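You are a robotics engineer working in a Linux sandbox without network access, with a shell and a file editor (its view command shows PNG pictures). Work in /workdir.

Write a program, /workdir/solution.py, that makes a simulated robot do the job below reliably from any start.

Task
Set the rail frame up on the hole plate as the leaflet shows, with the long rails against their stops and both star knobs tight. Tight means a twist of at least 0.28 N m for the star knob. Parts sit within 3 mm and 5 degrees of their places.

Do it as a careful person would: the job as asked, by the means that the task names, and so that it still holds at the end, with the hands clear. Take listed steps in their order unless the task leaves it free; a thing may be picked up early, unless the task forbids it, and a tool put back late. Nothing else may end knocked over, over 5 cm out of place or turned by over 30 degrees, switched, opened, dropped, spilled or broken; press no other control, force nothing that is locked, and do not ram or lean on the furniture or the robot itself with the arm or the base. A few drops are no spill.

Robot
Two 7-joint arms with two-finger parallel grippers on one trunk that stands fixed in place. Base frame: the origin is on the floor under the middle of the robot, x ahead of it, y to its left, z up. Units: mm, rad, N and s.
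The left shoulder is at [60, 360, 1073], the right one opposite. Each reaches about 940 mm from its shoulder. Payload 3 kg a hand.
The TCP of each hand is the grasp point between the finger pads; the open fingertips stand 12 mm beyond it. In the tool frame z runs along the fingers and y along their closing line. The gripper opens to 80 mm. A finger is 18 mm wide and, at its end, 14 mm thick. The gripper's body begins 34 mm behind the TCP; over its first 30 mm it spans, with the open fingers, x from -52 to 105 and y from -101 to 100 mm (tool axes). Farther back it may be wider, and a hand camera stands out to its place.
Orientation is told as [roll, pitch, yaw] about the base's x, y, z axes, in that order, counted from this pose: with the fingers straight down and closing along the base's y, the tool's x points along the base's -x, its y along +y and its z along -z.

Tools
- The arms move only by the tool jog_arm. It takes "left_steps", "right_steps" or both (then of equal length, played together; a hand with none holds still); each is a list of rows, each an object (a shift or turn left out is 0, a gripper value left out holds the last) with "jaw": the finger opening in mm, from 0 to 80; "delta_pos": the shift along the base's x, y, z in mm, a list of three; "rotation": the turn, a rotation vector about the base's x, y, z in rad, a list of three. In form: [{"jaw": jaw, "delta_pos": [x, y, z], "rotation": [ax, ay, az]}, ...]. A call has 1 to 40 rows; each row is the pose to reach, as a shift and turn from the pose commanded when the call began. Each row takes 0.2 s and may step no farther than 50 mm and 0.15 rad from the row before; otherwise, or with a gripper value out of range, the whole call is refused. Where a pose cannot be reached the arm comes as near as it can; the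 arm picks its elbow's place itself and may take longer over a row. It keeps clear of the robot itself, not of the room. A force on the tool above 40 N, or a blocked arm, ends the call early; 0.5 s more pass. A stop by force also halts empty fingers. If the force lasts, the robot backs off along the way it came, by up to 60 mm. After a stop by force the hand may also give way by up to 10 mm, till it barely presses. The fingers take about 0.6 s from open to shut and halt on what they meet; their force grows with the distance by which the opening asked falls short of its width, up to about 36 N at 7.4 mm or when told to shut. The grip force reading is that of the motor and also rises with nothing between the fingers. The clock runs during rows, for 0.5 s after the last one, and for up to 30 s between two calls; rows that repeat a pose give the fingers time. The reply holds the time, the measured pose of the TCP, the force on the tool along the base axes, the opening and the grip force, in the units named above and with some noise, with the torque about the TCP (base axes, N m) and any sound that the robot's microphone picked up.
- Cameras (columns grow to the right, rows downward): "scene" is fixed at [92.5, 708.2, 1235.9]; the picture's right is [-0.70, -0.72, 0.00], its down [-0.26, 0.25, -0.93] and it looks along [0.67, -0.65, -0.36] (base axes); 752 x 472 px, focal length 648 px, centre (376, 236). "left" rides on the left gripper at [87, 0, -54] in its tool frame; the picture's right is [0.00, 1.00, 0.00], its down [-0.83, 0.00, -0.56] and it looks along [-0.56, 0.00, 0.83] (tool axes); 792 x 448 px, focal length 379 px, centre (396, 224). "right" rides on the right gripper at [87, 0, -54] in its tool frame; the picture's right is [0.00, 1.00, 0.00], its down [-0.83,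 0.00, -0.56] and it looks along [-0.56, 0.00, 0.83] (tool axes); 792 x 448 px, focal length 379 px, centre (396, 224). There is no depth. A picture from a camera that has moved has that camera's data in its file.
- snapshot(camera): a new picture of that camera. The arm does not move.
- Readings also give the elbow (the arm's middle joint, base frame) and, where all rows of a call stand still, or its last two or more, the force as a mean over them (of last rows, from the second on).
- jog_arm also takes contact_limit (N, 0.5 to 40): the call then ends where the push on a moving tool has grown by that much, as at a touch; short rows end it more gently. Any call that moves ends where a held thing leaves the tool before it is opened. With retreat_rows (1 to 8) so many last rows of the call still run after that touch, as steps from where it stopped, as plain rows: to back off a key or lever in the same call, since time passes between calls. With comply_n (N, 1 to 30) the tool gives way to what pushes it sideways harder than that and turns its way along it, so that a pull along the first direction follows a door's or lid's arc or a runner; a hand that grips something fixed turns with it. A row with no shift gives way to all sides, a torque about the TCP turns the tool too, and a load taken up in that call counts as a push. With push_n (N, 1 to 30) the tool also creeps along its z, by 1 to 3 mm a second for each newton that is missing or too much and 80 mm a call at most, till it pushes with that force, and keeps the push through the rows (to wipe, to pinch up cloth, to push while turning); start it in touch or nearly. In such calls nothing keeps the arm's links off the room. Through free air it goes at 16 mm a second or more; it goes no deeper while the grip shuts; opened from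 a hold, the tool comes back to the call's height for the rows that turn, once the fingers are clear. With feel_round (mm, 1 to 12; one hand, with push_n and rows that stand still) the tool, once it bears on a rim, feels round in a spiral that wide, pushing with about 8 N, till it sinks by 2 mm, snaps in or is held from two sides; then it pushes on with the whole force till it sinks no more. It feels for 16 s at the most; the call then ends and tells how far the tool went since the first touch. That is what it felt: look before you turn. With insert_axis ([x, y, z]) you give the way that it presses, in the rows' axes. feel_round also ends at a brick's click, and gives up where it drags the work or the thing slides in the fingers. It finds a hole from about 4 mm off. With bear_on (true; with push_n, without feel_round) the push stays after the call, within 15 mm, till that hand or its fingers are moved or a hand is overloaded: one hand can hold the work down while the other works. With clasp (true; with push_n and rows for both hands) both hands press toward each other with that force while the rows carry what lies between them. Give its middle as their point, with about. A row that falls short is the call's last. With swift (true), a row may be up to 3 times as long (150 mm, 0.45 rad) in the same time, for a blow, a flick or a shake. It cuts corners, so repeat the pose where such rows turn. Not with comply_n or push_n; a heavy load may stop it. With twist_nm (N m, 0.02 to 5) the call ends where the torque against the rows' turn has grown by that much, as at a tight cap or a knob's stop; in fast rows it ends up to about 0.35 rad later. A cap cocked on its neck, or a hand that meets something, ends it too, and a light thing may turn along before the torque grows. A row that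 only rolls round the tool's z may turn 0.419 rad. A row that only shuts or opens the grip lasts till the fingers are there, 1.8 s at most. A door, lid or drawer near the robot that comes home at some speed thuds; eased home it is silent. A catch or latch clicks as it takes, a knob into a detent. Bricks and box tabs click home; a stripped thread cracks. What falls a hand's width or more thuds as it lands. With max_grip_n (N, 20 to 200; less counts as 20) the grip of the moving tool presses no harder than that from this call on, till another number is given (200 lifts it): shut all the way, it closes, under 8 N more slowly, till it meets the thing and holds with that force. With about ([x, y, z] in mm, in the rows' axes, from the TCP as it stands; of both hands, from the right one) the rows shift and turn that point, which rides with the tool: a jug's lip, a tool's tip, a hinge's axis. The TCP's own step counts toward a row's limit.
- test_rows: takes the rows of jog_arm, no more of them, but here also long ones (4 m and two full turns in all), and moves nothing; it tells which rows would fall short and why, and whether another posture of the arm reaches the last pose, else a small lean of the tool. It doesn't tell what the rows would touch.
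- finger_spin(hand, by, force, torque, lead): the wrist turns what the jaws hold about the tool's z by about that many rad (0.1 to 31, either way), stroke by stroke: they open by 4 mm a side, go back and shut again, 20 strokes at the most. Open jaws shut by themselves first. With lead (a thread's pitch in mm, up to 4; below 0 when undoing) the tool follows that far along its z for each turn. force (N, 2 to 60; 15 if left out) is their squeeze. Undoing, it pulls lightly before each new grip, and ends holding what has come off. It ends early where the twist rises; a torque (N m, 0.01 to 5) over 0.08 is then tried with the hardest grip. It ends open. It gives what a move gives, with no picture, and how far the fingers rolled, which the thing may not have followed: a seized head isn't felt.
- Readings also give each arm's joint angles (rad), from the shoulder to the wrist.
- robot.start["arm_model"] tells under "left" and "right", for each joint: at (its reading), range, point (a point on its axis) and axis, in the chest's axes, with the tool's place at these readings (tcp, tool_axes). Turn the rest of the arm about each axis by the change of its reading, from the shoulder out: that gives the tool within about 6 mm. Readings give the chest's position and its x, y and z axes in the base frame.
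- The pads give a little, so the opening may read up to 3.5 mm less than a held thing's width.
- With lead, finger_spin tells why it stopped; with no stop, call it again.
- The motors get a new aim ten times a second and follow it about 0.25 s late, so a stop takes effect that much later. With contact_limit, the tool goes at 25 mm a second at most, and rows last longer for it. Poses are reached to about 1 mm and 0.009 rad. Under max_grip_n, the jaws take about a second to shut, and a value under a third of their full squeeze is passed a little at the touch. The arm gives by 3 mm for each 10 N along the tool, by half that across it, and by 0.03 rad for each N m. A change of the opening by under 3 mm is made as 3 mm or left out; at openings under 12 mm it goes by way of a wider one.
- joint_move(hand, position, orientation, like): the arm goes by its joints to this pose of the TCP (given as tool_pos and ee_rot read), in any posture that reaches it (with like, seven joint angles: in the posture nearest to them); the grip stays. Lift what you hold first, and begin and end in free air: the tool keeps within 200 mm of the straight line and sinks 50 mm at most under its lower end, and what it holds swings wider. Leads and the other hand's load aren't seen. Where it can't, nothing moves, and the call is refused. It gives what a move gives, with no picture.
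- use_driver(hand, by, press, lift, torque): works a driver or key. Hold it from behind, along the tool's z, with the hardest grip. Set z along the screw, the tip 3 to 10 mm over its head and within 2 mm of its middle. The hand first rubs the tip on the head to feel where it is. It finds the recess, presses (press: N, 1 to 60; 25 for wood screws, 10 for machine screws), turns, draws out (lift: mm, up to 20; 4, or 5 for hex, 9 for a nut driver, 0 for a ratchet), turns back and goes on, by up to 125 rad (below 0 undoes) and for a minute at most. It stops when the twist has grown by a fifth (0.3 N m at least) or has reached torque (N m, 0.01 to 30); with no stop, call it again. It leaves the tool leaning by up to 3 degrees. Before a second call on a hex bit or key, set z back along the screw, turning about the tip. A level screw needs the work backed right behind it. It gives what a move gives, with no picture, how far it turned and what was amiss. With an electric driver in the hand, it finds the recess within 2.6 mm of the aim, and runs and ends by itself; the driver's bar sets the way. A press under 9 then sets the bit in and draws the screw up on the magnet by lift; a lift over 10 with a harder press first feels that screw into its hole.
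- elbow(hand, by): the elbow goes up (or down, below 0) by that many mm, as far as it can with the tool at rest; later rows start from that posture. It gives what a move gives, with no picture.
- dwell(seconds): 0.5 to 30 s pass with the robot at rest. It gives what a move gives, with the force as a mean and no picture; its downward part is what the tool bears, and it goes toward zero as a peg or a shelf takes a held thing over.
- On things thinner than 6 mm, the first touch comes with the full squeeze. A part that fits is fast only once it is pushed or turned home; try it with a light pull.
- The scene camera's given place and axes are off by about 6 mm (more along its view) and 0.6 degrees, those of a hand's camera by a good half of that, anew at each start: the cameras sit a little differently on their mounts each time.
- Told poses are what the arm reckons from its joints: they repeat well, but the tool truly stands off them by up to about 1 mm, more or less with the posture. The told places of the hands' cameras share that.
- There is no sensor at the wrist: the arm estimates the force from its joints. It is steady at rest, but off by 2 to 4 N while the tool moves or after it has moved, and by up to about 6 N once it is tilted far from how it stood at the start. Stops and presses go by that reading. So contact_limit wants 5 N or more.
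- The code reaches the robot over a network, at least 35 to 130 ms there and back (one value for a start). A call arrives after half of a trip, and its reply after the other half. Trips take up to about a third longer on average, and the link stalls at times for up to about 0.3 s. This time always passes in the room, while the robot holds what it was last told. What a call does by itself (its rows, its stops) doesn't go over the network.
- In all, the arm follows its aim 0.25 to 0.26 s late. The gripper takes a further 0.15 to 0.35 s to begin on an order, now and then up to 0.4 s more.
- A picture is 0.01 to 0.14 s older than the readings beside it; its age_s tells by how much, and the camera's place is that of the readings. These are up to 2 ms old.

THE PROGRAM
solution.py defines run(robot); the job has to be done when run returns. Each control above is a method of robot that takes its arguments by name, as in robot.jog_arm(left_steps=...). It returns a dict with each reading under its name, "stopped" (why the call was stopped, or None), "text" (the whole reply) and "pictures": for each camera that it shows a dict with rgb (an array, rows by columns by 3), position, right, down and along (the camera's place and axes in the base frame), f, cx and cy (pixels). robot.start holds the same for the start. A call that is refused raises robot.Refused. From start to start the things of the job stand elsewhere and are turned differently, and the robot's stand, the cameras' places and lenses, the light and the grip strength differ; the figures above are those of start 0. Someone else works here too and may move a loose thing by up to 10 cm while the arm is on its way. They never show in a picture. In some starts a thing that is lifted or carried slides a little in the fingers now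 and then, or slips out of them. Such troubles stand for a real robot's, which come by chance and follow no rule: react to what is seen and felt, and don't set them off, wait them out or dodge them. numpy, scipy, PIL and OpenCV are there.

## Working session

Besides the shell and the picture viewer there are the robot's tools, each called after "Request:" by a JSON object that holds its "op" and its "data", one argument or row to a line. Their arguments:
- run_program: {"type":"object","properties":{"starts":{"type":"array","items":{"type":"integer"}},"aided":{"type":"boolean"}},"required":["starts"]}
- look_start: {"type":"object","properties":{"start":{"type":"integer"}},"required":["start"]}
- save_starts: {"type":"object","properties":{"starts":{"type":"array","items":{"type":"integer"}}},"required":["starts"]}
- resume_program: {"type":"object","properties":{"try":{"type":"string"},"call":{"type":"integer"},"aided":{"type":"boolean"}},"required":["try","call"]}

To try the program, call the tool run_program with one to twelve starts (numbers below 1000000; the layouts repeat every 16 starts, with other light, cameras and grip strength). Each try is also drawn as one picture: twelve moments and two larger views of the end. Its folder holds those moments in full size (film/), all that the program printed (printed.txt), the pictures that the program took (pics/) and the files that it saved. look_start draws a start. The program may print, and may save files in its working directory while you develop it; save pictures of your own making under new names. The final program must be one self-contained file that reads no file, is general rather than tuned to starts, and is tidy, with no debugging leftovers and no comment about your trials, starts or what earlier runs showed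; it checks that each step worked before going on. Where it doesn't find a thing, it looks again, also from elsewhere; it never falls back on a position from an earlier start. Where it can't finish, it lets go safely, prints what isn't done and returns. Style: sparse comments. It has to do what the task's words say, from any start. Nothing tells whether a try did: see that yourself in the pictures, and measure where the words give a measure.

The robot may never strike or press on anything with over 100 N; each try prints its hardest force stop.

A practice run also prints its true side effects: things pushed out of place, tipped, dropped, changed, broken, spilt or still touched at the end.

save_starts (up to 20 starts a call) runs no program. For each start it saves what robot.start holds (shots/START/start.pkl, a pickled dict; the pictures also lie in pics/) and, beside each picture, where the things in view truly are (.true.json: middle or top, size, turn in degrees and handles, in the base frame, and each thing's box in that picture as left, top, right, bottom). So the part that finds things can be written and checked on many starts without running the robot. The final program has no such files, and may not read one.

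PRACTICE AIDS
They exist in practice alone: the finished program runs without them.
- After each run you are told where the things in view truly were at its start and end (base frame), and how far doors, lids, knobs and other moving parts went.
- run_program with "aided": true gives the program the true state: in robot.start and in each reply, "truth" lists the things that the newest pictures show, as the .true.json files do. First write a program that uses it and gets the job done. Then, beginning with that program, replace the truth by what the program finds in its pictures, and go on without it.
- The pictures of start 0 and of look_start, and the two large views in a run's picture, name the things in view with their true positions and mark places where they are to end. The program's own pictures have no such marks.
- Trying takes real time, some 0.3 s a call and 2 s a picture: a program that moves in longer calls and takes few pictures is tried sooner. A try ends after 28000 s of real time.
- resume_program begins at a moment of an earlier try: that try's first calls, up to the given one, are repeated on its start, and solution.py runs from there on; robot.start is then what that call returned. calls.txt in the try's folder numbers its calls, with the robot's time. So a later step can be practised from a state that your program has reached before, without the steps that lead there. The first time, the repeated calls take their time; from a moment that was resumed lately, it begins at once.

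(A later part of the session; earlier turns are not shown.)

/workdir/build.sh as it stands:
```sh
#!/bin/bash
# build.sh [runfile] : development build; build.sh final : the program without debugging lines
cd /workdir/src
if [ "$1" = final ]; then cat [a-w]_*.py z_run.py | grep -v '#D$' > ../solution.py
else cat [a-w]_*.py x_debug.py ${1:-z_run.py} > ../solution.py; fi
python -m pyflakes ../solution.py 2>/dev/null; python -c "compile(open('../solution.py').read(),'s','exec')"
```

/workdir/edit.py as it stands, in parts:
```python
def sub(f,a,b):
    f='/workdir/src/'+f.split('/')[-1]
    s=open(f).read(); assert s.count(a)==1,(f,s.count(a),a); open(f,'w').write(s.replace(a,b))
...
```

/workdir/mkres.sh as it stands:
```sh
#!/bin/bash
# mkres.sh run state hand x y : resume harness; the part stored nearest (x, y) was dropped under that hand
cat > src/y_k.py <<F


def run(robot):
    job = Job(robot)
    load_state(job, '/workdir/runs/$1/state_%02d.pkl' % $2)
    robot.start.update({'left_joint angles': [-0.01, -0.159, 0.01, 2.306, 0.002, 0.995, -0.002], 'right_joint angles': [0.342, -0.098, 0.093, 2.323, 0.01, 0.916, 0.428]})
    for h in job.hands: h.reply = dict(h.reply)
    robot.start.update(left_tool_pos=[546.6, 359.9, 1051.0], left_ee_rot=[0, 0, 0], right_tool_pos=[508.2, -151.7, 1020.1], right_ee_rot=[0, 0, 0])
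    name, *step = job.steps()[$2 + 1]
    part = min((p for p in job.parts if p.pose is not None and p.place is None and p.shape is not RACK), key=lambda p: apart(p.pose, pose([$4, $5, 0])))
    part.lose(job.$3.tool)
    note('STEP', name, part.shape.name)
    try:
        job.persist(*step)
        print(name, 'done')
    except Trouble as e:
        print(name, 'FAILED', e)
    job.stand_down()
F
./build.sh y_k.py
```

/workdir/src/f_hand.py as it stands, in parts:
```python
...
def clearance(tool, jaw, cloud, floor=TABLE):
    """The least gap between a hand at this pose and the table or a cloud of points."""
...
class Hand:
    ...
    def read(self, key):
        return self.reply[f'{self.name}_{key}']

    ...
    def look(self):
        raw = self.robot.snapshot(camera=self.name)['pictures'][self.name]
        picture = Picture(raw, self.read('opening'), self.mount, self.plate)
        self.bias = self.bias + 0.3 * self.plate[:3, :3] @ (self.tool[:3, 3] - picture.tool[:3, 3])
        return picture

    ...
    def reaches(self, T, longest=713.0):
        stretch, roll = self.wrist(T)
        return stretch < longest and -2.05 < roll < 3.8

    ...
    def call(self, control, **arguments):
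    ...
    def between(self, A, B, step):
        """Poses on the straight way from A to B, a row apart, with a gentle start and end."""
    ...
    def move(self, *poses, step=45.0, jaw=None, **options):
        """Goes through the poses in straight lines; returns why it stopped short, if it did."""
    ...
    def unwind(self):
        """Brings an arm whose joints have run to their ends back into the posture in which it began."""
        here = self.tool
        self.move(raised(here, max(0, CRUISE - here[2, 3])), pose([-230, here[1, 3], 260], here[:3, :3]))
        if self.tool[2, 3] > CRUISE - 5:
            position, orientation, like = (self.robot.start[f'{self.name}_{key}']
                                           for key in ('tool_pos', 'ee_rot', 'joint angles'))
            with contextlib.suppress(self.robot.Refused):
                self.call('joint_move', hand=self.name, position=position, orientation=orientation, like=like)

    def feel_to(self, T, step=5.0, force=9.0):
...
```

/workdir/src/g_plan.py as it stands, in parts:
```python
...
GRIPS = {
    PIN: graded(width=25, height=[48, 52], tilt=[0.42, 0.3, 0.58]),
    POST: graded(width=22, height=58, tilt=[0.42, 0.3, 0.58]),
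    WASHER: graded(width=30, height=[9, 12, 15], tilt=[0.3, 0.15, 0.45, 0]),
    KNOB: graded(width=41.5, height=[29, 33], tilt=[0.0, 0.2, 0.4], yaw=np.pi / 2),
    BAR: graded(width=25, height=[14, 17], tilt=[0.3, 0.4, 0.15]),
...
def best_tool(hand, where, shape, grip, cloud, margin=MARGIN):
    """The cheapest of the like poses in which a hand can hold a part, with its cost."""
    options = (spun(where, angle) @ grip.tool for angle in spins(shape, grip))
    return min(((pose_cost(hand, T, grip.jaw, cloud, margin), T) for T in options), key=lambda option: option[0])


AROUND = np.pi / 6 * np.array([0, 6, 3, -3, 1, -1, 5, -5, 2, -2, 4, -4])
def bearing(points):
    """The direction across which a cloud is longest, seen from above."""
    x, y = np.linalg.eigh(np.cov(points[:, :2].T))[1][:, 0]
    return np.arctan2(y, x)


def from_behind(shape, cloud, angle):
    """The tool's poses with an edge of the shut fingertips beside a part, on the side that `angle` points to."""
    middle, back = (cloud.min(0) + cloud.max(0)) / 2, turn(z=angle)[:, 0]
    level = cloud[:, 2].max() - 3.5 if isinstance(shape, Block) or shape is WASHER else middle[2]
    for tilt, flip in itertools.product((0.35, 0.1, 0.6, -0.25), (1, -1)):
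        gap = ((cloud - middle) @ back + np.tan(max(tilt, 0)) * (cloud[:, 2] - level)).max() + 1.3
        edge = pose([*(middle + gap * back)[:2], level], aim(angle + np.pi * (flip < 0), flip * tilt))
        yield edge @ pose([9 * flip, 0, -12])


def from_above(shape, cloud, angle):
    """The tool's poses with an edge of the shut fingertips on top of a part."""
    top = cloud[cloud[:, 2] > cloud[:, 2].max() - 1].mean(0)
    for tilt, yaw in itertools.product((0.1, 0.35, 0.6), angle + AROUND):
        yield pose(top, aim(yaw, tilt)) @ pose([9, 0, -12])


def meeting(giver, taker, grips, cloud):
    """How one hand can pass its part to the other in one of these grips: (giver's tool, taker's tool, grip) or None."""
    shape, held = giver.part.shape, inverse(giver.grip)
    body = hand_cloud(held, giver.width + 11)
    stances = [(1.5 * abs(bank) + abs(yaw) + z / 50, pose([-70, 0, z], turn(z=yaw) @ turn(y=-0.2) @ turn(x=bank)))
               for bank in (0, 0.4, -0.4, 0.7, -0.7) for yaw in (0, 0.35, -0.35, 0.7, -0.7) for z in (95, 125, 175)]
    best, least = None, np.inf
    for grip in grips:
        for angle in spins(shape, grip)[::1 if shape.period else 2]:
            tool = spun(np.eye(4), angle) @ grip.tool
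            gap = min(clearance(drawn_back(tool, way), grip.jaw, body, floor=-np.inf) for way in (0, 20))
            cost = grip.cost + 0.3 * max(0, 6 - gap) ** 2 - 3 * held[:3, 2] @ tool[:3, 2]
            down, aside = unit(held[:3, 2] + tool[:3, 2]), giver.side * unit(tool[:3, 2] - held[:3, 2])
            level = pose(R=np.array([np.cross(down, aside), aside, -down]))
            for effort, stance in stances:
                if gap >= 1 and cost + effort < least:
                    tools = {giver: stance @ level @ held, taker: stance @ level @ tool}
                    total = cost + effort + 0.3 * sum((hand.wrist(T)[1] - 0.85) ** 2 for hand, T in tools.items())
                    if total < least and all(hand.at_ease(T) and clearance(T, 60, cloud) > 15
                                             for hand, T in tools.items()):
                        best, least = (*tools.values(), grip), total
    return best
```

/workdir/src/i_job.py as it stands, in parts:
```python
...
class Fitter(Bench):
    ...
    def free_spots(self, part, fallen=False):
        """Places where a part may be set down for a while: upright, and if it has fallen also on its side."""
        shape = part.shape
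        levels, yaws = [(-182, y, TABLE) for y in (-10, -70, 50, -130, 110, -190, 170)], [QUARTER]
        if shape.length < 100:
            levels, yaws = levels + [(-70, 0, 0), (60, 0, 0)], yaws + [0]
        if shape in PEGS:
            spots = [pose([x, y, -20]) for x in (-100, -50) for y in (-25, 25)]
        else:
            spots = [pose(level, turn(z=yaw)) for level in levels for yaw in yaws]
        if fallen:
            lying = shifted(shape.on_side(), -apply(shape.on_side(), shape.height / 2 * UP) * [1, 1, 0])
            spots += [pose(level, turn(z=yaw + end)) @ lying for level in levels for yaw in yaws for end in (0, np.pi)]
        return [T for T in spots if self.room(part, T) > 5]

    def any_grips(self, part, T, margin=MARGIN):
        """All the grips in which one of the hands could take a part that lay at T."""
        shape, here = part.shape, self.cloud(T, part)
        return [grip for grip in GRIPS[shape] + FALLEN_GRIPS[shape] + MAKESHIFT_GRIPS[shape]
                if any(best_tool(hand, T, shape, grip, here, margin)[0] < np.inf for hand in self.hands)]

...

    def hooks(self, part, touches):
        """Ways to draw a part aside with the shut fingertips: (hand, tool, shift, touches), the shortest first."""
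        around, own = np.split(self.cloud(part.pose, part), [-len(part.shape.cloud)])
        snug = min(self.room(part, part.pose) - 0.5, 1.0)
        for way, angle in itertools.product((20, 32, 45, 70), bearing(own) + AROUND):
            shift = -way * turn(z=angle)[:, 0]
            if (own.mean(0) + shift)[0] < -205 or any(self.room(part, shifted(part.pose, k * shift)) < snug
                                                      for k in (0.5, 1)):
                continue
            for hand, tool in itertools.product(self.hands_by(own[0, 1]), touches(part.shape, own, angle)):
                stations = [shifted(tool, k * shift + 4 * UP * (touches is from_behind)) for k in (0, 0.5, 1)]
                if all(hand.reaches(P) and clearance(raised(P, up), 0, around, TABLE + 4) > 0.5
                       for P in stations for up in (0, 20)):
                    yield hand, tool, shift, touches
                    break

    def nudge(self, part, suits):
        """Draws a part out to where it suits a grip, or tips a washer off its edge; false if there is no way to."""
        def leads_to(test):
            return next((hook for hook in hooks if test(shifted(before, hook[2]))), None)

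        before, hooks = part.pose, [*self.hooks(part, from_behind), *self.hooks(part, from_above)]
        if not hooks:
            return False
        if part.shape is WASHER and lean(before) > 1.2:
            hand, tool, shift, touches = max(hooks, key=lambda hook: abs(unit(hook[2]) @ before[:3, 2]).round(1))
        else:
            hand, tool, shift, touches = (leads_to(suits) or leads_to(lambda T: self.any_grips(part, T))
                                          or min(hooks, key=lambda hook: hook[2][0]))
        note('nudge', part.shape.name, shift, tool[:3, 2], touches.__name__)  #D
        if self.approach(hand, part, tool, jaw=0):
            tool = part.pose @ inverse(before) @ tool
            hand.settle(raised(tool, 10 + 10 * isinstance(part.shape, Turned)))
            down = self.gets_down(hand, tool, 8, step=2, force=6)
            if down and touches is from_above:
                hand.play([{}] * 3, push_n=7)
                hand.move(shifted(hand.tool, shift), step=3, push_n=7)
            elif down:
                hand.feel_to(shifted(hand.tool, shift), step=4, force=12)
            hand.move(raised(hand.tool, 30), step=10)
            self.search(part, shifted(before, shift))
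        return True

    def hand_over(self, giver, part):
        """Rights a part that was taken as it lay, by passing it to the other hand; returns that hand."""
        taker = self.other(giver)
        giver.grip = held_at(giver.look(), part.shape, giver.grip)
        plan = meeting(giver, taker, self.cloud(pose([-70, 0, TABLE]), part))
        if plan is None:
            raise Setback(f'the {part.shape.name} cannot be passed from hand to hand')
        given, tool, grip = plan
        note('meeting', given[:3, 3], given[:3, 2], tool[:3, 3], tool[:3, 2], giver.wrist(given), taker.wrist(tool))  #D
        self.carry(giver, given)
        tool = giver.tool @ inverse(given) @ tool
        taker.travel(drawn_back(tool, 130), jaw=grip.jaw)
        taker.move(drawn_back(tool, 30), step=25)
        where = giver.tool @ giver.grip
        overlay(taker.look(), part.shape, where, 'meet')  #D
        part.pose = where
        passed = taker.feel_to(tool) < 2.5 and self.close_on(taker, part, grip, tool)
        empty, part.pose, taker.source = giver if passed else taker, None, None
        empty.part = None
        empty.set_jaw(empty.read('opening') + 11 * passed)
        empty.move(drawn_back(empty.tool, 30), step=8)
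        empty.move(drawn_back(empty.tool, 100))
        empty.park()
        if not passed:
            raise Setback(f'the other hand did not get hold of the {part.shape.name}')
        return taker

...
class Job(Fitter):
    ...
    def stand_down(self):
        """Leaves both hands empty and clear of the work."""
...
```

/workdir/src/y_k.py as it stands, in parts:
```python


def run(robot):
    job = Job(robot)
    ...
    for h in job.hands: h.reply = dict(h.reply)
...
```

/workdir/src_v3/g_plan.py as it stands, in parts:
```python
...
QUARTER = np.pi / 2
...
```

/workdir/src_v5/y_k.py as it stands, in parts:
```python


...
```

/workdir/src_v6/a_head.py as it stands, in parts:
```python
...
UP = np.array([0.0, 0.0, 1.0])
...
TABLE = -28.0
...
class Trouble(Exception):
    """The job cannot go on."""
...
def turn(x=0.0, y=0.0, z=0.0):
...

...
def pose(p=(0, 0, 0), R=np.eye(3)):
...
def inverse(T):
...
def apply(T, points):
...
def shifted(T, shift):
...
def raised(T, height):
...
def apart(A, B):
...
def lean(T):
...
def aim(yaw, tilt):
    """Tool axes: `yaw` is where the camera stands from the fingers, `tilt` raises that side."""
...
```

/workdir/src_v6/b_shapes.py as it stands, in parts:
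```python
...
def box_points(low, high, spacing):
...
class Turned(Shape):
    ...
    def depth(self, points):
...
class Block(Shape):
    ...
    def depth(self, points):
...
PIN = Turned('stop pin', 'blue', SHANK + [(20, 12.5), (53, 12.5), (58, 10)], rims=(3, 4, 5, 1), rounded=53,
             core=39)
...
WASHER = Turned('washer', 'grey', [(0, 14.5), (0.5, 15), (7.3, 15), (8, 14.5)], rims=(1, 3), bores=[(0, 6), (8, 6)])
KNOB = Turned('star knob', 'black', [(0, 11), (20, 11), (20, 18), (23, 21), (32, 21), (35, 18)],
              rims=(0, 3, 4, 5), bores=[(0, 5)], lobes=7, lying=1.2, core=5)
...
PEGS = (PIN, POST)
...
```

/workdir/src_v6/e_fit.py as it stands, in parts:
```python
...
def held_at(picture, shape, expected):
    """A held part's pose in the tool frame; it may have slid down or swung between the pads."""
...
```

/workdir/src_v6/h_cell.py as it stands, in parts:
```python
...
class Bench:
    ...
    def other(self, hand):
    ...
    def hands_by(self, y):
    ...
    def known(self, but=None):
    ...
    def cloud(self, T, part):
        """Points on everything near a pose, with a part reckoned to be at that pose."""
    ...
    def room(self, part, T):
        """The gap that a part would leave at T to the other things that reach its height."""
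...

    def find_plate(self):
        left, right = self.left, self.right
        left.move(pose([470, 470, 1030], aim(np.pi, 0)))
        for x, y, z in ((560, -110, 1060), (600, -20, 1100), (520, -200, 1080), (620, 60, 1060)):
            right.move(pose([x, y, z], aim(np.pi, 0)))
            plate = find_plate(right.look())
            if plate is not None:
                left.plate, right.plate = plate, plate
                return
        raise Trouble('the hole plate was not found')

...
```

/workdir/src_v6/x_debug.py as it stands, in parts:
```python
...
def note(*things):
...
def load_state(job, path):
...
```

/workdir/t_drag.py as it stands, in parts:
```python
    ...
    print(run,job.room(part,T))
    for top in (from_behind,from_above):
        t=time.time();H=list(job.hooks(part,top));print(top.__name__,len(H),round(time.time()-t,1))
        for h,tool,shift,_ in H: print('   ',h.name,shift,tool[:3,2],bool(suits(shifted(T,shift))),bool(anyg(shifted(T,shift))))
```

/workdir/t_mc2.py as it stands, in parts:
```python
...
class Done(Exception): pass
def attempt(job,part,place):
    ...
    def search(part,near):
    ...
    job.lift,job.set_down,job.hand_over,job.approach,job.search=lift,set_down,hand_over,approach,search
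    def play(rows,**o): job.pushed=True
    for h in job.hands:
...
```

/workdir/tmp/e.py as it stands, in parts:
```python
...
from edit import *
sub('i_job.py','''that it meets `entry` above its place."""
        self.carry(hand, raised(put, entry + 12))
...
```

Request:
{"op": "resume_program", "data": {
  "try": "024_start246",
  "call": 460,
  "aided": true
}}

```text
start 246: the program ran to its end; ended at 1921 s after 425 calls; force stops 0; side effects: none; picture: runs/028_start246/film.png
truly, at the start (base frame, mm): stop pin middle [735.0, 298.0, 775.0], turned -106.0 degrees; stop pin middle [722.0, 250.0, 775.0], turned -106.0 degrees; stop pin middle [783.0, 285.0, 775.0], turned -106.0 degrees; stop pin middle [770.0, 236.0, 775.0], turned -106.0 degrees; stop pin middle [831.0, 271.0, 775.0], turned -106.0 degrees; stop pin middle [818.0, 223.0, 775.0], turned -106.0 degrees; earth post middle [866.0, 210.0, 778.0], turned -106.0 degrees; long frame rail middle [604.0, 155.0, 755.0], turned -88.0 degrees; short frame rail middle [681.0, -282.0, 755.0], turned 23.0 degrees; clamp bar middle [832.0, -427.0, 756.0], turned -23.0 degrees; thrust washer middle [708.0, -373.0, 754.0], turned -113.0 degrees; long frame rail middle [577.0, -215.0, 755.0], turned -92.0 degrees; short frame rail middle [843.0, -297.0, 755.0], turned 3.0 degrees; clamp bar middle [811.0, -477.0, 756.0], turned -23.0 degrees; thrust washer middle [686.0, -424.0, 754.0], turned -113.0 degrees; star knob middle [611.0, 375.0, 757.0], turned -110.0 degrees
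truly, at the end (base frame, mm): stop pin middle [680.0, -145.0, 777.0], turned -136.0 degrees; stop pin middle [880.0, 105.0, 777.0], turned -145.0 degrees; stop pin middle [830.0, 155.0, 777.0], turned -115.0 degrees; stop pin middle [680.0, 105.0, 777.0], turned -145.0 degrees; stop pin middle [880.0, -145.0, 777.0], turned -142.0 degrees; stop pin middle [730.0, 155.0, 777.0], turned -133.0 degrees; earth post middle [780.0, -195.0, 780.0], turned -151.0 degrees; long frame rail middle [712.0, -20.0, 783.0], turned -90.0 degrees; short frame rail middle [779.0, 55.0, 783.0], turned 1.0 degrees; clamp bar middle [780.0, -95.0, 804.0], turned -180.0 degrees; thrust washer middle [709.0, -373.0, 754.0], turned -112.0 degrees; long frame rail middle [848.0, -20.0, 783.0], turned 90.0 degrees; short frame rail middle [780.0, -96.0, 783.0], turned 0.0 degrees; clamp bar middle [780.0, 55.0, 804.0], turned 0.0 degrees; star knob middle [611.0, 375.0, 757.0], turned -110.0 degrees; star knob middle [756.0, 401.0, 757.0], turned -76.0 degrees
left washer FAILED the washer was not found
```

```bash
cd /workdir && sed -n '/^def finger_boxes/,/^$/p' src/*.py; python - <<'E'
from edit import *
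sub('i_job.py','''                if all(hand.reaches(P) and clearance(raised(P, up), 0, around, TABLE + 4) > 0.5
                       for P in stations for up in (0, 20)):
''','''                if all(hand.reaches(P) and clearance(P, 0, around, TABLE + 4) > 0 and self.open_above(part, P)
                       for P in stations):
''')
sub('h_cell.py','''    def find_plate(self):''','''    def open_above(self, part, tool):
        """Whether the shut fingertips come straight down to a pose without meeting anything but this part."""
        tips = apply(tool, box_points([-9, -14, 12], [9, 14, 12], 6))
        column = np.vstack([tips + height * UP for height in (0, 8, 16, 24)])
        return all(other.shape.depth(apply(inverse(other.pose), column)).max() < -0.5 for other in self.known(but=part))

    def find_plate(self):''')
sub('g_plan.py','''    for tilt, yaw in itertools.product((0.1, 0.35, 0.6), angle + AROUND):
        yield pose(top, aim(yaw, tilt)) @ pose([9, 0, -12])''','''    for tilt, off, yaw in itertools.product((0.1, 0.35, 0.6), (0, 8 * (shape is WASHER)), angle + AROUND):
        yield pose(top, aim(yaw, tilt)) @ pose([9 - off, 0, -12])''')
E
python t_drag.py
```

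```text
def finger_boxes(jaw):
    """The two fingers as boxes (low corner, high corner) in the tool frame."""
    half = jaw / 2
    boxes = [([-10, half, -13], [10, half + 14.5, 12]), ([-10.5, half + 2, -36], [10.5, half + 27, -14])]
    return boxes + [([lo[0], -hi[1], lo[2]], [hi[0], -lo[1], hi[2]]) for lo, hi in boxes]

024_start246 0.7065819893260752
from_behind 0 0.3
from_above 11 1.2
    right [20. -0. -0.] [-0.  -0.1 -1. ] False True
    right [-0. 20.  0.] [ 0.  -0.1 -1. ] False True
    right [17.32 10.    0.  ] [ 0.05 -0.09 -1.  ] False True
    right [-10.    17.32   0.  ] [ 0.  -0.1 -1. ] False False
    right [10.   17.32  0.  ] [ 0.  -0.1 -1. ] False True
    right [32. -0. -0.] [ 0.05 -0.09 -1.  ] False True
    right [-0. 32.  0.] [ 0.  -0.1 -1. ] False True
    right [27.71 16.    0.  ] [ 0.05 -0.09 -1.  ] True True
    right [16.   27.71  0.  ] [ 0.  -0.1 -1. ] True True
    right [-0. 45.  0.] [ 0.  -0.1 -1. ] True True
    right [22.5  38.97  0.  ] [ 0.05 -0.09 -1.  ] True True
024_start249 1.6221174125811189
from_behind 0 0.3
from_above 11 1.9
    right [20. -0. -0.] [ 0.    0.34 -0.94] False True
    left [ -0. -20.  -0.] [ 0.05 -0.09 -1.  ] False True
    right [ 17.32 -10.    -0.  ] [ 0.05  0.09 -1.  ] False True
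    left [-10.   -17.32  -0.  ] [ 0.05 -0.09 -1.  ] False False
    left [ 10.   -17.32  -0.  ] [ 0.05 -0.09 -1.  ] False False
    right [32. -0. -0.] [ 0.    0.56 -0.83] False False
    left [ -0. -32.  -0.] [ 0.05 -0.09 -1.  ] False True
    right [ 27.71 -16.    -0.  ] [ 0.    0.34 -0.94] False True
    right [ 16.   -27.71  -0.  ] [ 0.   0.1 -1. ] True True
    left [ -0. -45.  -0.] [ 0.05 -0.09 -1.  ] False True
    right [ 22.5  -38.97  -0.  ] [ 0.   0.1 -1. ] True True
024_start247 -2.783218031573682
from_behind 0 0.2
from_above 12 0.6
    left [ -6.02 -19.07  -0.  ] [-0.02  0.1  -1.  ] False False
    left [19.07 -6.02 -0.  ] [-0.03 -0.1  -1.  ] False False
    left [-14.75 -13.51  -0.  ] [-0.07 -0.07 -1.  ] False False
    left [  4.32 -19.53  -0.  ] [-0.02  0.1  -1.  ] False False
    left [19.53  4.32  0.  ] [-0.1  -0.02 -1.  ] False False
    left [ 13.51 -14.75  -0.  ] [-0.02  0.1  -1.  ] False False
    left [30.51 -9.64 -0.  ] [-0.03 -0.1  -1.  ] False False
    left [-23.6  -21.61  -0.  ] [ 0.1   0.02 -1.  ] False False
    left [-31.24  -6.91  -0.  ] [ 0.1   0.02 -1.  ] False False
    left [ 42.91 -13.55  -0.  ] [-0.03 -0.1  -1.  ] False False
    left [43.94  9.72  0.  ] [ 0.02 -0.1  -1.  ] False False
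    left [-68.35 -15.12  -0.  ] [ 0.1   0.02 -1.  ] False False
```

```bash
cd /workdir && python - <<'E'
s=open('mkres.sh').read()
s=s.replace("    note('STEP', name, part.shape.name)\n","""    note('STEP', name, part.shape.name)
    count, examine = [0], job.examine
    def limited(*a):
        count[0] += 1
        if count[0] > ${6:-5}: raise Trouble('test cut short')
        return examine(*a)
    job.examine = limited
""")
open('mkres.sh','w').write(s)
E
cat > lg.sh <<'E'
#!/bin/bash
grep -v '^     o\|^plate offset' runs/$1/log.txt | sed "s/TEXT .* joints allow a turn about the tool's z of: \[[^]]*\]//; s/stopped in row \([0-9]*\) ([a-z]* hand): the force on the tool changed.*/TOUCH\1/; s/{'contact_limit': \([0-9.]*\)}/c\1/; s/  */ /g; s/np.float64//g" | grep -v '^ | TOUCH' | cut -c1-${2:-160}
E
chmod +x lg.sh; ./mkres.sh 024_start246 14 right -93 -403
```

```text
(no output)
```

Request:
{"op": "resume_program", "data": {
  "try": "024_start246",
  "call": 460,
  "aided": true
}}

```text
start 246: the program ran to its end; ended at 911 s after 38 calls; force stops 0; side effects: none; picture: runs/029_start246/film.png
truly, at the start (base frame, mm): stop pin middle [735.0, 298.0, 775.0], turned -106.0 degrees; stop pin middle [722.0, 250.0, 775.0], turned -106.0 degrees; stop pin middle [783.0, 285.0, 775.0], turned -106.0 degrees; stop pin middle [770.0, 236.0, 775.0], turned -106.0 degrees; stop pin middle [831.0, 271.0, 775.0], turned -106.0 degrees; stop pin middle [818.0, 223.0, 775.0], turned -106.0 degrees; earth post middle [866.0, 210.0, 778.0], turned -106.0 degrees; long frame rail middle [604.0, 155.0, 755.0], turned -88.0 degrees; short frame rail middle [681.0, -282.0, 755.0], turned 23.0 degrees; clamp bar middle [832.0, -427.0, 756.0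], turned -23.0 degrees; thrust washer middle [708.0, -373.0, 754.0], turned -113.0 degrees; long frame rail middle [577.0, -215.0, 755.0], turned -92.0 degrees; short frame rail middle [843.0, -297.0, 755.0], turned 3.0 degrees; clamp bar middle [811.0, -477.0, 756.0], turned -23.0 degrees; thrust washer middle [686.0, -424.0, 754.0], turned -113.0 degrees; star knob middle [611.0, 375.0, 757.0], turned -110.0 degrees
truly, at the end (base frame, mm): stop pin middle [680.0, -145.0, 777.0], turned -136.0 degrees; stop pin middle [880.0, 105.0, 777.0], turned -145.0 degrees; stop pin middle [830.0, 155.0, 777.0], turned -115.0 degrees; stop pin middle [680.0, 105.0, 777.0], turned -145.0 degrees; stop pin middle [880.0, -145.0, 777.0], turned -142.0 degrees; stop pin middle [730.0, 155.0, 777.0], turned -133.0 degrees; earth post middle [780.0, -195.0, 780.0], turned -151.0 degrees; long frame rail middle [712.0, -20.0, 783.0], turned -90.0 degrees; short frame rail middle [779.0, 55.0, 783.0], turned 1.0 degrees; clamp bar middle [781.0, -95.0, 804.0], turned -180.0 degrees; thrust washer middle [709.0, -373.0, 754.0], turned -112.0 degrees; long frame rail middle [848.0, -20.0, 783.0], turned 90.0 degrees; short frame rail middle [780.0, -96.0, 783.0], turned 0.0 degrees; clamp bar middle [780.0, 55.0, 804.0], turned 0.0 degrees; thrust washer middle [780.0, 54.0, 814.0], turned -24.0 degrees; star knob middle [611.0, 375.0, 757.0], turned -110.0 degrees
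left washer done
```

```bash
cd /workdir && ./lg.sh $(ls runs | tail -1) | head -60
```

```text
STEP left washer washer
 821.1 r jog 2 [-21.89 -39.61 135.14] F [0.0, 0.2, -1.3] jaw 38.3 0.0 
 822.6 r jog 5 [-52.69 -39.53 189.34] F [1.3, -0.5, -1.4] jaw 79.9 0.0 
 825.4 r jog 3 [-50.65 -99.66 135.63] F [0.2, -1.1, -0.7] jaw 79.9 0.0 
 827.2 r jog 5 [-50.58 21.2 134.95] F [0.0, -0.3, -1.7] jaw 79.9 0.1 
examine washer [-20.86 -39.3 2.3 ] -> [-21.24 -39.23 0.5 ] axis [0. 0. 1.] [(0.71), (0.35)] [True, True, True] False True
nudge washer [27.18 16.88 0. ] [ 0.05 -0.08 -1. ] from_above
 853.0 r jog 16 [-21.87 -39.42 61.39] F [-1.9, 0.1, -0.8] jaw 0.0 26.1 
refind washer [-21.38 -39.51 0.49] [-0.14 -0.28 -0. ] 0.35 True
 854.7 r jog 4 c14 [-21.49 -39.19 40.87] F [0.1, -0.2, -0.2] jaw 0.0 26.0 
 857.7 r jog 12 c6 [-21.19 -38.49 22.07] F [-2.6, 0.5, 3.5] jaw 0.0 26.4 
 858.8 r jog 3 {'push_n': 7} [-20.69 -38.19 22.07] F [-2.0, 0.9, 6.2] jaw 0.0 26.7 
 861.8 r jog 12 {'push_n': 7} [ 5.75 -21.86 22.07] F [-3.9, -0.5, 5.8] jaw 0.0 25.7 
 863.3 r jog 5 [ 5.75 -22.26 48.77] F [-0.2, -0.3, -0.1] jaw 0.0 26.3 
 864.4 r jog 3 [ 6.15 -22.36 134.97] F [-0.5, 0.2, -1.1] jaw 0.0 26.1 
 867.8 r jog 14 [-24.05 -22.29 190.07] F [-0.1, 1.3, -1.9] jaw 79.5 0.0 
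 870.3 r jog 3 [-27.25 -84.34 134.44] F [1.3, 0.2, -1.1] jaw 79.5 0.0 
 872.1 r jog 5 [-27.23 36.87 135.21] F [1.2, -1.2, -0.1] jaw 79.5 0.0 
examine washer [ 3.1 -24. 1.73] -> [ 2.89 -24.18 0.36] axis [0. 0. 1.] [(0.65), (0.27)] [True, True, True] False True
 879.8 r jog 16 [ 3.3 -24.59 57.09] F [-0.7, 0.6, 1.1] jaw 40.6 0.1 
refind washer [ 2.91 -24.48 0.24] [ 0.02 -0.3 -0.12] 0.58 True
 881.6 r jog 4 c14 [ 3.54 -24.44 35.6 ] F [-0.9, 1.3, 2.3] jaw 40.6 0.1 
 883.3 r jog 6 c9.0 [ 1.94 -24.23 15.5 ] F [-1.9, 1.3, 0.4] jaw 40.6 0.1 
 885.0 r jog 2 [ 2.04 -24.23 15.4 ] F [-1.8, 1.2, 0.4] jaw 28.7 35.9 
 886.6 r jog 5 [ 2.34 -24.73 42.2 ] F [-1.9, 0.9, -2.2] jaw 28.7 35.9 
 890.7 r jog 18 [-0.12 74.57 89.9 ] F [-0.1, 1.3, -0.4] jaw 28.7 36.1 
grip washer [ 0.44 -0.1 -0.2 ] [-0.69 5.26 0.01] 0.88 0.91
 892.3 r jog 2 c14 [-0.2 75.05 83.09] F [-0.8, 0.8, 0.4] jaw 28.7 36.5 
 893.3 r jog 2 c14 [ 0.7 74.45 81.99] F [-0.2, 1.6, 0.1] jaw 28.7 35.9 
 895.0 r jog 6 c9.0 [ 0.7 74.45 72.39] F [-0.9, 0.0, 0.1] jaw 28.7 36.4 
 896.7 r jog 6 c9.0 [-0.31 74.35 57.29] F [-0.7, 0.6, 0.0] jaw 28.7 36.2 
 898.1 r jog 2 [-0.31 74.35 57.29] F [-0.3, 0.6, -0.8] jaw 40.9 0.0 
 899.6 r jog 5 [-0.5 74.55 99.09] F [-0.6, 0.0, -0.6] jaw 40.9 0.1 
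sits washer [-0.56 -0.42 -0.38] 0 0.41
 908.3 r jog 40 [-259.31 -398.14 240.26] F [-0.7, 2.3, -2.8] jaw 40.9 0.1 
 910.7 r jog 9 [-309.54 -490.62 260.16] F [0.0, 1.0, -3.4] jaw 40.9 0.1 
```

```bash
cd /workdir && sed -i 's/    def play(rows,\*\*o): job.pushed=True/    def play(rows,**o): job.pushed=True\n    job.gets_down=lambda *a,**k:True/' t_mc2.py; (python t_mc2.py stop 160 1 3 > tmp/mc_stop.txt 2>&1; python t_mc2.py earth 100 1 4 > tmp/mc_earth.txt 2>&1) > /dev/null 2>&1 &
cd /workdir; ./mkres.sh 024_start247 0 left -108 304 8
```

```text
(no output)
```

Request:
{"op": "resume_program", "data": {
  "try": "024_start247",
  "call": 55,
  "aided": true
}}

```text
start 247: the program crashed; ended at 226 s after 49 calls; force stops 1, the hardest at 40 N; side effects: fx stop0 is still touched; picture: runs/030_start247/film.png
truly, at the start (base frame, mm): stop pin middle [672.0, 284.0, 775.0], turned -77.0 degrees; stop pin middle [683.0, 236.0, 775.0], turned -77.0 degrees; stop pin middle [721.0, 296.0, 775.0], turned -77.0 degrees; stop pin middle [732.0, 247.0, 775.0], turned -77.0 degrees; stop pin middle [769.0, 307.0, 775.0], turned -77.0 degrees; stop pin middle [781.0, 258.0, 775.0], turned -77.0 degrees; earth post middle [829.0, 270.0, 778.0], turned -77.0 degrees; long frame rail middle [584.0, 215.0, 755.0], turned -92.0 degrees; short frame rail middle [717.0, -285.0, 755.0], turned -6.0 degrees; clamp bar middle [878.0, -371.0, 756.0], turned -4.0 degrees; thrust washer middle [744.0, -361.0, 754.0], turned -94.0 degrees; long frame rail middle [579.0, -175.0, 755.0], turned -91.0 degrees; short frame rail middle [836.0, -267.0, 755.0], turned 25.0 degrees; clamp bar middle [874.0, -425.0, 756.0], turned -4.0 degrees; thrust washer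 middle [740.0, -416.0, 754.0], turned -94.0 degrees; star knob middle [704.0, 403.0, 757.0], turned -92.0 degrees
truly, at the end (base frame, mm): stop pin middle [598.0, 38.0, 779.0], turned 89.0 degrees; long frame rail middle [584.0, 215.0, 755.0], turned -92.0 degrees; short frame rail middle [717.0, -285.0, 755.0], turned -6.0 degrees; clamp bar middle [878.0, -371.0, 756.0], turned -4.0 degrees; thrust washer middle [744.0, -361.0, 754.0], turned -94.0 degrees; long frame rail middle [579.0, -175.0, 755.0], turned -91.0 degrees; short frame rail middle [836.0, -267.0, 755.0], turned 25.0 degrees; clamp bar middle [874.0, -425.0, 756.0], turned -4.0 degrees; thrust washer middle [740.0, -416.0, 754.0], turned -94.0 degrees; star knob middle [704.0, 403.0, 757.0], turned -92.0 degrees; pin block middle [751.0, 277.0, 753.0], turned -77.0 degrees; frame leaflet middle [1055.0, 106.0, 873.0], turned -89.0 degrees
Traceback (most recent call last):
  File "solution.py", line 1914, in run
    job.persist(*step)
    ~~~~~~~~~~~^^^^^^^
  File "solution.py", line 1638, in persist
    return step(*arguments)
  File "solution.py", line 1660, in set_part
    self.bring(part, place, 20 if shape in PEGS else STUD.height - place[2, 3])
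    ~~~~~~~~~~^^^^^^^^^^^^^^^^^^^^^^^^^^^^^^^^^^^^^^^^^^^^^^^^^^^^^^^^^^^^^^^^^
  File "solution.py", line 1596, in bring
    hand, put = self.fetch(part, place)
                ~~~~~~~~~~^^^^^^^^^^^^^
  File "solution.py", line 1415, in fetch
    hand = self.hand_over(hand, part)
  File "solution.py", line 1501, in hand_over
    plan = meeting(giver, taker, self.cloud(pose([-70, 0, TABLE]), part))
TypeError: meeting() missing 1 required positional argument: 'cloud'
```

```bash
cd /workdir && ./lg.sh $(ls runs | tail -1) | grep -v '^refind' | grep -v ' jaw 79' | head -70; cat tmp/mc_stop.txt
```

```text
STEP stop pin 1 stop pin
 102.0 l jog 2 [-36.76 242.88 135.24] F [0.2, -1.0, -2.7] jaw 33.3 0.1 
examine stop pin [ 21.03 235.4 -39. ] -> [-15.05 246.83 -14.7 ] axis [ 0.95 -0.3 -0.03] [(0.32), (0.71)] [True, True, True] False True
nudge stop pin [-68.28 -15.44 -0. ] [ 0.1 0.02 -1. ] from_above
 140.8 l jog 10 [ 21.49 239.07 51.46] F [2.1, 0.7, -1.7] jaw 0.0 22.6 
 142.7 l jog 4 c14 [ 22.17 239.74 29.3 ] F [0.3, 1.2, -2.1] jaw 0.0 22.9 
 143.6 l jog 2 c14 [ 21.57 238.84 29.3 ] F [0.6, 0.9, -1.5] jaw 0.0 22.8 
 146.4 l jog 11 c6 [ 21.37 239.04 10.2 ] F [2.4, 0.6, -2.8] jaw 0.0 22.5 
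 147.6 l jog 3 {'push_n': 7} [ 22.47 240.24 10.1 ] F [-1.3, 1.6, 6.6] jaw 0.0 23.3 
 151.4 l jog 25 {'push_n': 7} [-17.22 230.73 9.8 ] F [-1.2, 1.3, 0.3] jaw 0.0 0.4 stopped in row 16 (left hand): the force on the tool passed its limit at 40 N 
 | stops so far: 1, the hardest at 40 N | stopped in row 16 (left hand): the force on the tool passed its limit at 40 N (the readings are from after the stop); 
 153.0 l jog 5 [-16.92 230.53 39.6 ] F [0.3, -2.3, -2.9] jaw 0.0 0.0 
 154.6 l jog 5 [-17.52 230.93 135.2 ] F [1.6, 1.2, -0.4] jaw 0.0 0.0 
examine stop pin [-15.37 232.42 -39. ] -> [-52.93 227.96 -14.17] axis [ 0.99 0.12 -0.03] [(0.29), (0.74)] [True, True, True] False True
 180.2 l jog 40 [-26.58 237.25 134.83] F [1.1, 1.1, -1.4] jaw 69.0 0.1 
 183.1 l jog 11 [-23.98 229.65 33.33] F [2.0, -1.1, -4.0] jaw 69.0 0.1 
 184.9 l jog 4 c14 [-23.02 228.09 12.36] F [1.7, 0.0, -1.7] jaw 69.0 0.0 
 186.7 l jog 6 c9.0 [-23.72 228.39 -7.84] F [3.6, 0.6, -3.7] jaw 69.0 0.1 
 188.4 l jog 2 [-23.82 228.39 -7.94] F [3.0, 0.3, -3.1] jaw 57.8 28.8 
 190.0 l jog 5 [-23.22 228.59 18.76] F [0.8, 0.7, -5.4] jaw 57.8 28.6 
 197.6 l jog 35 [-182.36 50.13 17.16] F [-0.5, 1.2, -3.8] jaw 57.8 28.5 
grip stop pin [ 0.75 0.42 -0.94] [-12.95 -22.18 4.42] 0.67 0.85
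 200.7 l jog 9 c7 [-182.54 51.63 -7.41] F [1.3, -0.1, -1.6] jaw 57.8 28.7 TOUCH9
 | stops so far: 1, the hardest at 40 N | TOUCH9
 202.1 l jog 2 [-182.54 51.63 -7.41] F [1.0, 0.2, -0.9] jaw 69.0 0.0 
 203.7 l jog 5 [-182.64 51.53 33.99] F [0.4, 0.0, -2.0] jaw 69.0 0.0 
 205.5 l jog 5 [-182.49 52.29 135.51] F [0.4, 0.4, -4.2] jaw 69.0 0.1 
examine stop pin [-190.46 57.41 -39. ] -> [-153.54 57.12 -16.88] axis [-1. 0.03 0.02] [(0.29), (0.65)] [True, True, True] False True
 219.7 l jog 11 [-160.99 57.52 31.76] F [1.9, 0.3, -0.9] jaw 26.4 0.0 
 221.5 l jog 4 c14 [-162.04 58.16 10.67] F [0.5, 1.0, -1.2] jaw 26.4 0.1 
 223.3 l jog 6 c9.0 [-162.24 57.86 -9.13] F [1.6, 0.5, -1.0] jaw 26.4 0.1 
 224.7 l jog 2 [-162.24 57.86 -9.13] F [0.1, -0.1, -2.9] jaw 15.5 28.7 
 226.3 l jog 5 [-162.14 58.46 17.47] F [0.7, 2.1, -6.1] jaw 15.5 29.2 
grip stop pin [ 0.42 -0.06 -0.58] [ -0.14 -192.08 0.1 ] 0.29 0.63
8 1 D over [-121.  232.  -15.] [0.86 0.51 0.  ]
5 6 D over [ 88. 167.  13.] [ 0.46 -0.89  0.  ]
10 1 N over [ 89. 114.  12.] [-0.86 -0.51  0.  ]
14 6 D over [40. 54. 13.] [-0.97 -0.26  0.  ]
1 1  NONE [126.  43.  13.] [0.98 0.19 0.  ]
7 6  NONE [120.  88.  13.] [0.71 0.7  0.  ]
2 4 NR over [-19. 226. -15.] [ 0.93 -0.37  0.  ]
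```

```bash
cd /workdir && python - <<'E'
from edit import *
sub('i_job.py','hand.move(shifted(hand.tool, shift), step=3, push_n=7)','hand.move(shifted(hand.tool, shift), step=3, push_n=7, contact_limit=12)')
between('g_plan.py','def from_above(','def meeting(','''def from_above(cloud, angle):
    """The tool's poses with an edge of the shut fingertips on top of a part, at its middle or its near end."""
    top = cloud[cloud[:, 2] > cloud[:, 2].max() - 1]
    middle, near = top.mean(0), top[top[:, 0].argmin()]
    for share, tilt, yaw in itertools.product((0, 0.8), (0.1, 0.35, 0.6, 0.85), angle + AROUND):
        yield pose(middle + share * (near - middle), aim(yaw, tilt)) @ pose([9, 0, -12])


''')
sub('g_plan.py','def from_behind(shape, cloud, angle):','def from_behind(cloud, angle):')
sub('g_plan.py',"level = cloud[:, 2].max() - 3.5 if isinstance(shape, Block) or shape is WASHER else middle[2]","level = middle[2] if 15 < np.ptp(cloud[:, 2]) < 28 else cloud[:, 2].max() - 3.5")
sub('i_job.py','touches(part.shape, own, angle)','touches(own, angle)')
sub('i_job.py','''    def hand_over(self, giver, part):
        """Rights a part that was taken as it lay, by passing it to the other hand; returns that hand."""
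        taker = self.other(giver)
        giver.grip = held_at(giver.look(), part.shape, giver.grip)
        plan = meeting(giver, taker, self.cloud(pose([-70, 0, TABLE]), part))
        if plan is None:
''','''    def hand_over(self, giver, part, place):
        """Rights a part that was taken as it lay, by passing it to the other hand; returns that hand.

        That hand takes it in a grip in which it can set it on its place, or at least down.
        """
        taker, shape, below = self.other(giver), part.shape, self.cloud(pose([-70, 0, TABLE]), part)
        giver.grip = held_at(giver.look(), shape, giver.grip)
        for spots in ([place], self.free_spots(part)):
            grips = [grip for grip in GRIPS[shape] if grip.square and any(
                best_tool(taker, raised(T, 3), shape, grip, self.cloud(raised(T, 3), part), 2)[0] < np.inf for T in spots)]
            plan = meeting(giver, taker, grips, below)
            if plan:
                break
        else:
''')
sub('i_job.py','hand = self.hand_over(hand, part)','hand = self.hand_over(hand, part, place)')
sub('i_job.py','''        levels, yaws = [(-182, y, TABLE) for y in (-10, -70, 50, -130, 110, -190, 170)], [QUARTER]
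''','''        levels, yaws = [(x, y, TABLE) for x in (-182, -205) for y in (-10, -70, 50, -130, 110, -190, 170)], [QUARTER]
''')
sub('f_hand.py','''            position, orientation, like = (self.robot.start[f'{self.name}_{key}']
                                           for key in ('tool_pos', 'ee_rot', 'joint angles'))
            with contextlib.suppress(self.robot.Refused):
                self.call('joint_move', hand=self.name, position=position, orientation=orientation, like=like)
''','''            like = self.robot.start[f'{self.name}_joint angles']
            for reply in (self.reply, self.robot.start):
                position, orientation = reply[f'{self.name}_tool_pos'], reply[f'{self.name}_ee_rot']
                with contextlib.suppress(self.robot.Refused):
                    self.call('joint_move', hand=self.name, position=position, orientation=orientation, like=like)
''')
E
git diff --no-index --stat src_v5 src 2>/dev/null | tail -3; python t_drag.py | cut -c1-90 | awk 'NR<=32'; cat tmp/mc_stop.txt tmp/mc_earth.txt
```

```text
024_start246 0.7065819893260752
from_behind 0 0.3
from_above 4 2.9
    left [20. -0. -0.] [-0.   -0.56 -0.83] False True
    left [17.32 10.    0.  ] [ 0.   -0.56 -0.83] False True
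    left [10.   17.32  0.  ] [ 0.   -0.56 -0.83] False True
    left [27.71 16.    0.  ] [ 0.   -0.56 -0.83] True True
024_start249 1.6221174125811189
from_behind 0 0.3
from_above 11 2.1
    right [20. -0. -0.] [ 0.    0.56 -0.83] False True
    left [ -0. -20.  -0.] [ 0.05 -0.09 -1.  ] False True
    right [ 17.32 -10.    -0.  ] [ 0.    0.56 -0.83] False True
    left [-10.   -17.32  -0.  ] [ 0.05 -0.09 -1.  ] False False
    left [ 10.   -17.32  -0.  ] [ 0.05 -0.09 -1.  ] False False
    right [32. -0. -0.] [ 0.    0.56 -0.83] False False
    left [ -0. -32.  -0.] [ 0.05 -0.09 -1.  ] False True
    right [ 27.71 -16.    -0.  ] [ 0.    0.56 -0.83] False True
    left [ -0. -45.  -0.] [ 0.05 -0.09 -1.  ] False True
    right [ 22.5  -38.97  -0.  ] [-0.  -0.1 -1. ] True True
    right [ -0. -70.  -0.] [-0.  -0.1 -1. ] False False
024_start247 -2.783218031573682
from_behind 0 0.2
from_above 12 0.5
    left [ -6.02 -19.07  -0.  ] [-0.02  0.1  -1.  ] False False
    left [19.07 -6.02 -0.  ] [-0.03 -0.1  -1.  ] False False
    left [-14.75 -13.51  -0.  ] [-0.07 -0.07 -1.  ] False False
    left [  4.32 -19.53  -0.  ] [-0.02  0.1  -1.  ] False False
    left [19.53  4.32  0.  ] [-0.1  -0.02 -1.  ] False False
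    left [ 13.51 -14.75  -0.  ] [-0.02  0.1  -1.  ] False False
    left [30.51 -9.64 -0.  ] [-0.03 -0.1  -1.  ] False False
    left [-23.6  -21.61  -0.  ] [ 0.1   0.02 -1.  ] False False
8 1 D over [-121.  232.  -15.] [0.86 0.51 0.  ]
5 6 D over [ 88. 167.  13.] [ 0.46 -0.89  0.  ]
10 1 N over [ 89. 114.  12.] [-0.86 -0.51  0.  ]
14 6 D over [40. 54. 13.] [-0.97 -0.26  0.  ]
1 1  NONE [126.  43.  13.] [0.98 0.19 0.  ]
7 6  NONE [120.  88.  13.] [0.71 0.7  0.  ]
2 4 NR over [-19. 226. -15.] [ 0.93 -0.37  0.  ]
14 3 NN over [-67. 230. -15.] [-0.8 -0.6  0. ]
stop 1 {' over': 123, 'R over': 19, 'R direct': 8, 'D over': 3, 'N over': 1, ' direct': 2, ' NONE': 2, 'NR over': 1, 'NN over': 1} 303
1 7 D over [25. 84. 13.] [-0.68  0.73 -0.06]
10 7 D over [94. 62. 13.] [-0.55 -0.83 -0.06]
12 7 D over [89. 87. 13.] [ 0.39 -0.92 -0.06]
13 7 DDR over [125. 235. -15.] [-0.21 -0.98 -0.06]
```

```bash
cd /workdir && python - <<'E'
from edit import *
sub('g_plan.py','def from_behind(cloud, angle):','def from_behind(shape, cloud, angle):')
sub('g_plan.py',"level = middle[2] if 15 < np.ptp(cloud[:, 2]) < 28 else cloud[:, 2].max() - 3.5","level = cloud[:, 2].max() - 3.5 if isinstance(shape, Block) or shape is WASHER else middle[2]")
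sub('g_plan.py','''itertools.product((0, 0.8), (0.1, 0.35, 0.6, 0.85), angle + AROUND):
        yield pose(middle + share * (near - middle), aim(yaw, tilt)) @ pose([9, 0, -12])''','''itertools.product((0, 0.8), (0, 0.15, 0.35, 0.6, 0.85), angle + AROUND):
        yield pose(middle + share * (near - middle), aim(yaw, tilt)) @ pose([9 * (tilt > 0), 0, -12])''')
sub('g_plan.py','''"""The tool's poses with an edge of the shut fingertips on top of a part, at its middle or its near end."""''','''"""The tool's poses with the shut fingertips on top of a part, at its middle or its near end."""''')
between('i_job.py','    def hooks(self, part, touches):','    def nudge(self','''    def hooks(self, part, on_top):
        """Ways to draw a part aside with the shut fingertips: (hand, tool, shift, on_top), the shortest first."""
        around, own = np.split(self.cloud(part.pose, part), [-len(part.shape.cloud)])
        snug = min(self.room(part, part.pose) - 0.5, 1.0)

        def free(hand, tool):
            return hand.reaches(tool) and clearance(tool, 0, around, TABLE + 4) > 0 and self.open_above(part, tool)

        for way, angle in itertools.product((20, 32, 45, 70), bearing(own) + AROUND):
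            shift = -way * turn(z=angle)[:, 0]
            if (own.mean(0) + shift)[0] > -205 and all(self.room(part, shifted(part.pose, k * shift)) > snug
                                                       for k in (0.5, 1)):
                tools = from_above(own, angle) if on_top else from_behind(part.shape, own, angle)
                for hand, tool in itertools.product(self.hands_by(own[0, 1]), tools):
                    if all(free(hand, shifted(tool, k * shift + 4 * UP * (not on_top))) for k in (0, 0.5, 1)):
                        yield hand, tool, shift, on_top
                        break

''')
s=open('src/i_job.py').read()
s=s.replace('[*self.hooks(part, from_behind), *self.hooks(part, from_above)]','[*self.hooks(part, on_top=False), *self.hooks(part, on_top=True)]').replace('hand, tool, shift, touches = (leads_to(suits) or leads_to(lambda T: self.any_grips(part, T))\n                                          or','hand, tool, shift, on_top = (leads_to(suits) or leads_to(lambda T: self.any_grips(part, T))\n                                         or').replace('shift, touches =','shift, on_top =').replace('touches.__name__','on_top').replace('touches is from_above','on_top')
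open('src/i_job.py','w').write(s)
E
grep -n touches src/i_job.py; sed -i 's/for top in (from_behind,from_above):/for top in (False,True):/; s/top.__name__/top/' t_drag.py; python t_drag.py | cut -c1-90 | awk 'NR<=16'; cat tmp/mc_earth.txt; (python t_mc2.py wash 100 0 5 > tmp/mc_wash.txt 2>&1 &)
```

```text
024_start246 0.7065819893260752
False 0 0.3
True 8 2.0
    right [20. -0. -0.] [ 0.  0. -1.] False True
    right [-0. 20.  0.] [ 0.  0. -1.] False True
    right [17.32 10.    0.  ] [ 0.  0. -1.] False True
    right [-10.    17.32   0.  ] [ 0.  0. -1.] False False
    right [10.   17.32  0.  ] [ 0.  0. -1.] False True
    right [32. -0. -0.] [ 0.  0. -1.] False True
    right [27.71 16.    0.  ] [ 0.  0. -1.] True True
    right [16.   27.71  0.  ] [ 0.  0. -1.] True True
024_start249 1.6221174125811189
False 0 0.2
True 11 2.7
    left [20. -0. -0.] [ 0.  0. -1.] False True
    left [ -0. -20.  -0.] [ 0.  0. -1.] False True
1 7 D over [25. 84. 13.] [-0.68  0.73 -0.06]
10 7 D over [94. 62. 13.] [-0.55 -0.83 -0.06]
12 7 D over [89. 87. 13.] [ 0.39 -0.92 -0.06]
13 7 DDR over [125. 235. -15.] [-0.21 -0.98 -0.06]
15 7  NONE [122.  40.  13.] [-0.28 -0.96 -0.06]
12 7 D over [85. 60. 13.] [ 0.26  0.96 -0.06]
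earth 1 {' over': 66, 'D over': 4, 'R over': 24, 'R direct': 4, 'DDR over': 1, ' NONE': 1} 201
```

```bash
cd /workdir && python - <<'E'
from edit import *
between('g_plan.py','def from_above(','def meeting(','''def from_above(shape, cloud, angle):
    """The tool's poses with the shut fingertips on top of a part; a little past the top if it may roll."""
    top = cloud[cloud[:, 2] > cloud[:, 2].max() - 1] + 6 * turn(z=angle)[:, 0] * (shape in (*PEGS, KNOB))
    middle, near = top.mean(0), top[top[:, 0].argmin()]
    for share, tilt, yaw in itertools.product((0, 0.8), (0.15, 0, 0.35, 0.6, 0.85), angle + AROUND):
        yield pose(middle + share * (near - middle), aim(yaw, tilt)) @ pose([9 * (tilt > 0), 0, -12])


''')
sub('i_job.py','tools = from_above(own, angle) if on_top else from_behind(part.shape, own, angle)','tools = (from_above if on_top else from_behind)(part.shape, own, angle)')
E
grep -n ' 20[3-9]\.' runs/030_start247/calls.txt
cat > src/y_k.py <<'E'


def run(robot):
    job = Job(robot)
    load_state(job, '/workdir/runs/024_start247/state_00.pkl')
    part = min((p for p in job.parts if p.shape is PIN), key=lambda p: apart(p.pose, pose([-108, 304, 0])))
    job.search(part, job.left.tool)
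    for angle, tilt in ((-QUARTER, 0.6), (QUARTER, 0.15)):
        def hooks(part, on_top):
            if on_top:
                own = apply(part.pose, part.shape.cloud)
                a = bearing(own); a += np.pi * (np.cos(a - angle) < 0)
                tool = next(T for T in from_above(part.shape, own, a) if abs(lean(T) - np.pi + tilt) < 0.01)
                yield job.left, tool, -32 * turn(z=a)[:, 0], True
        job.hooks = hooks
        before = apply(part.pose, 29 * UP)
        job.nudge(part, lambda T: True)
        print(before, '->', apply(part.pose, 29 * UP), part.pose[:3, 2])
    job.stand_down()
E
./build.sh y_k.py; cat tmp/mc_wash.txt
```

```text
89:89 203.7 s jog_arm
90:90 203.8 s snapshot
91:91 205.5 s jog_arm
10 15 N direct [-29. -19.   4.] [0. 0. 1.]
```

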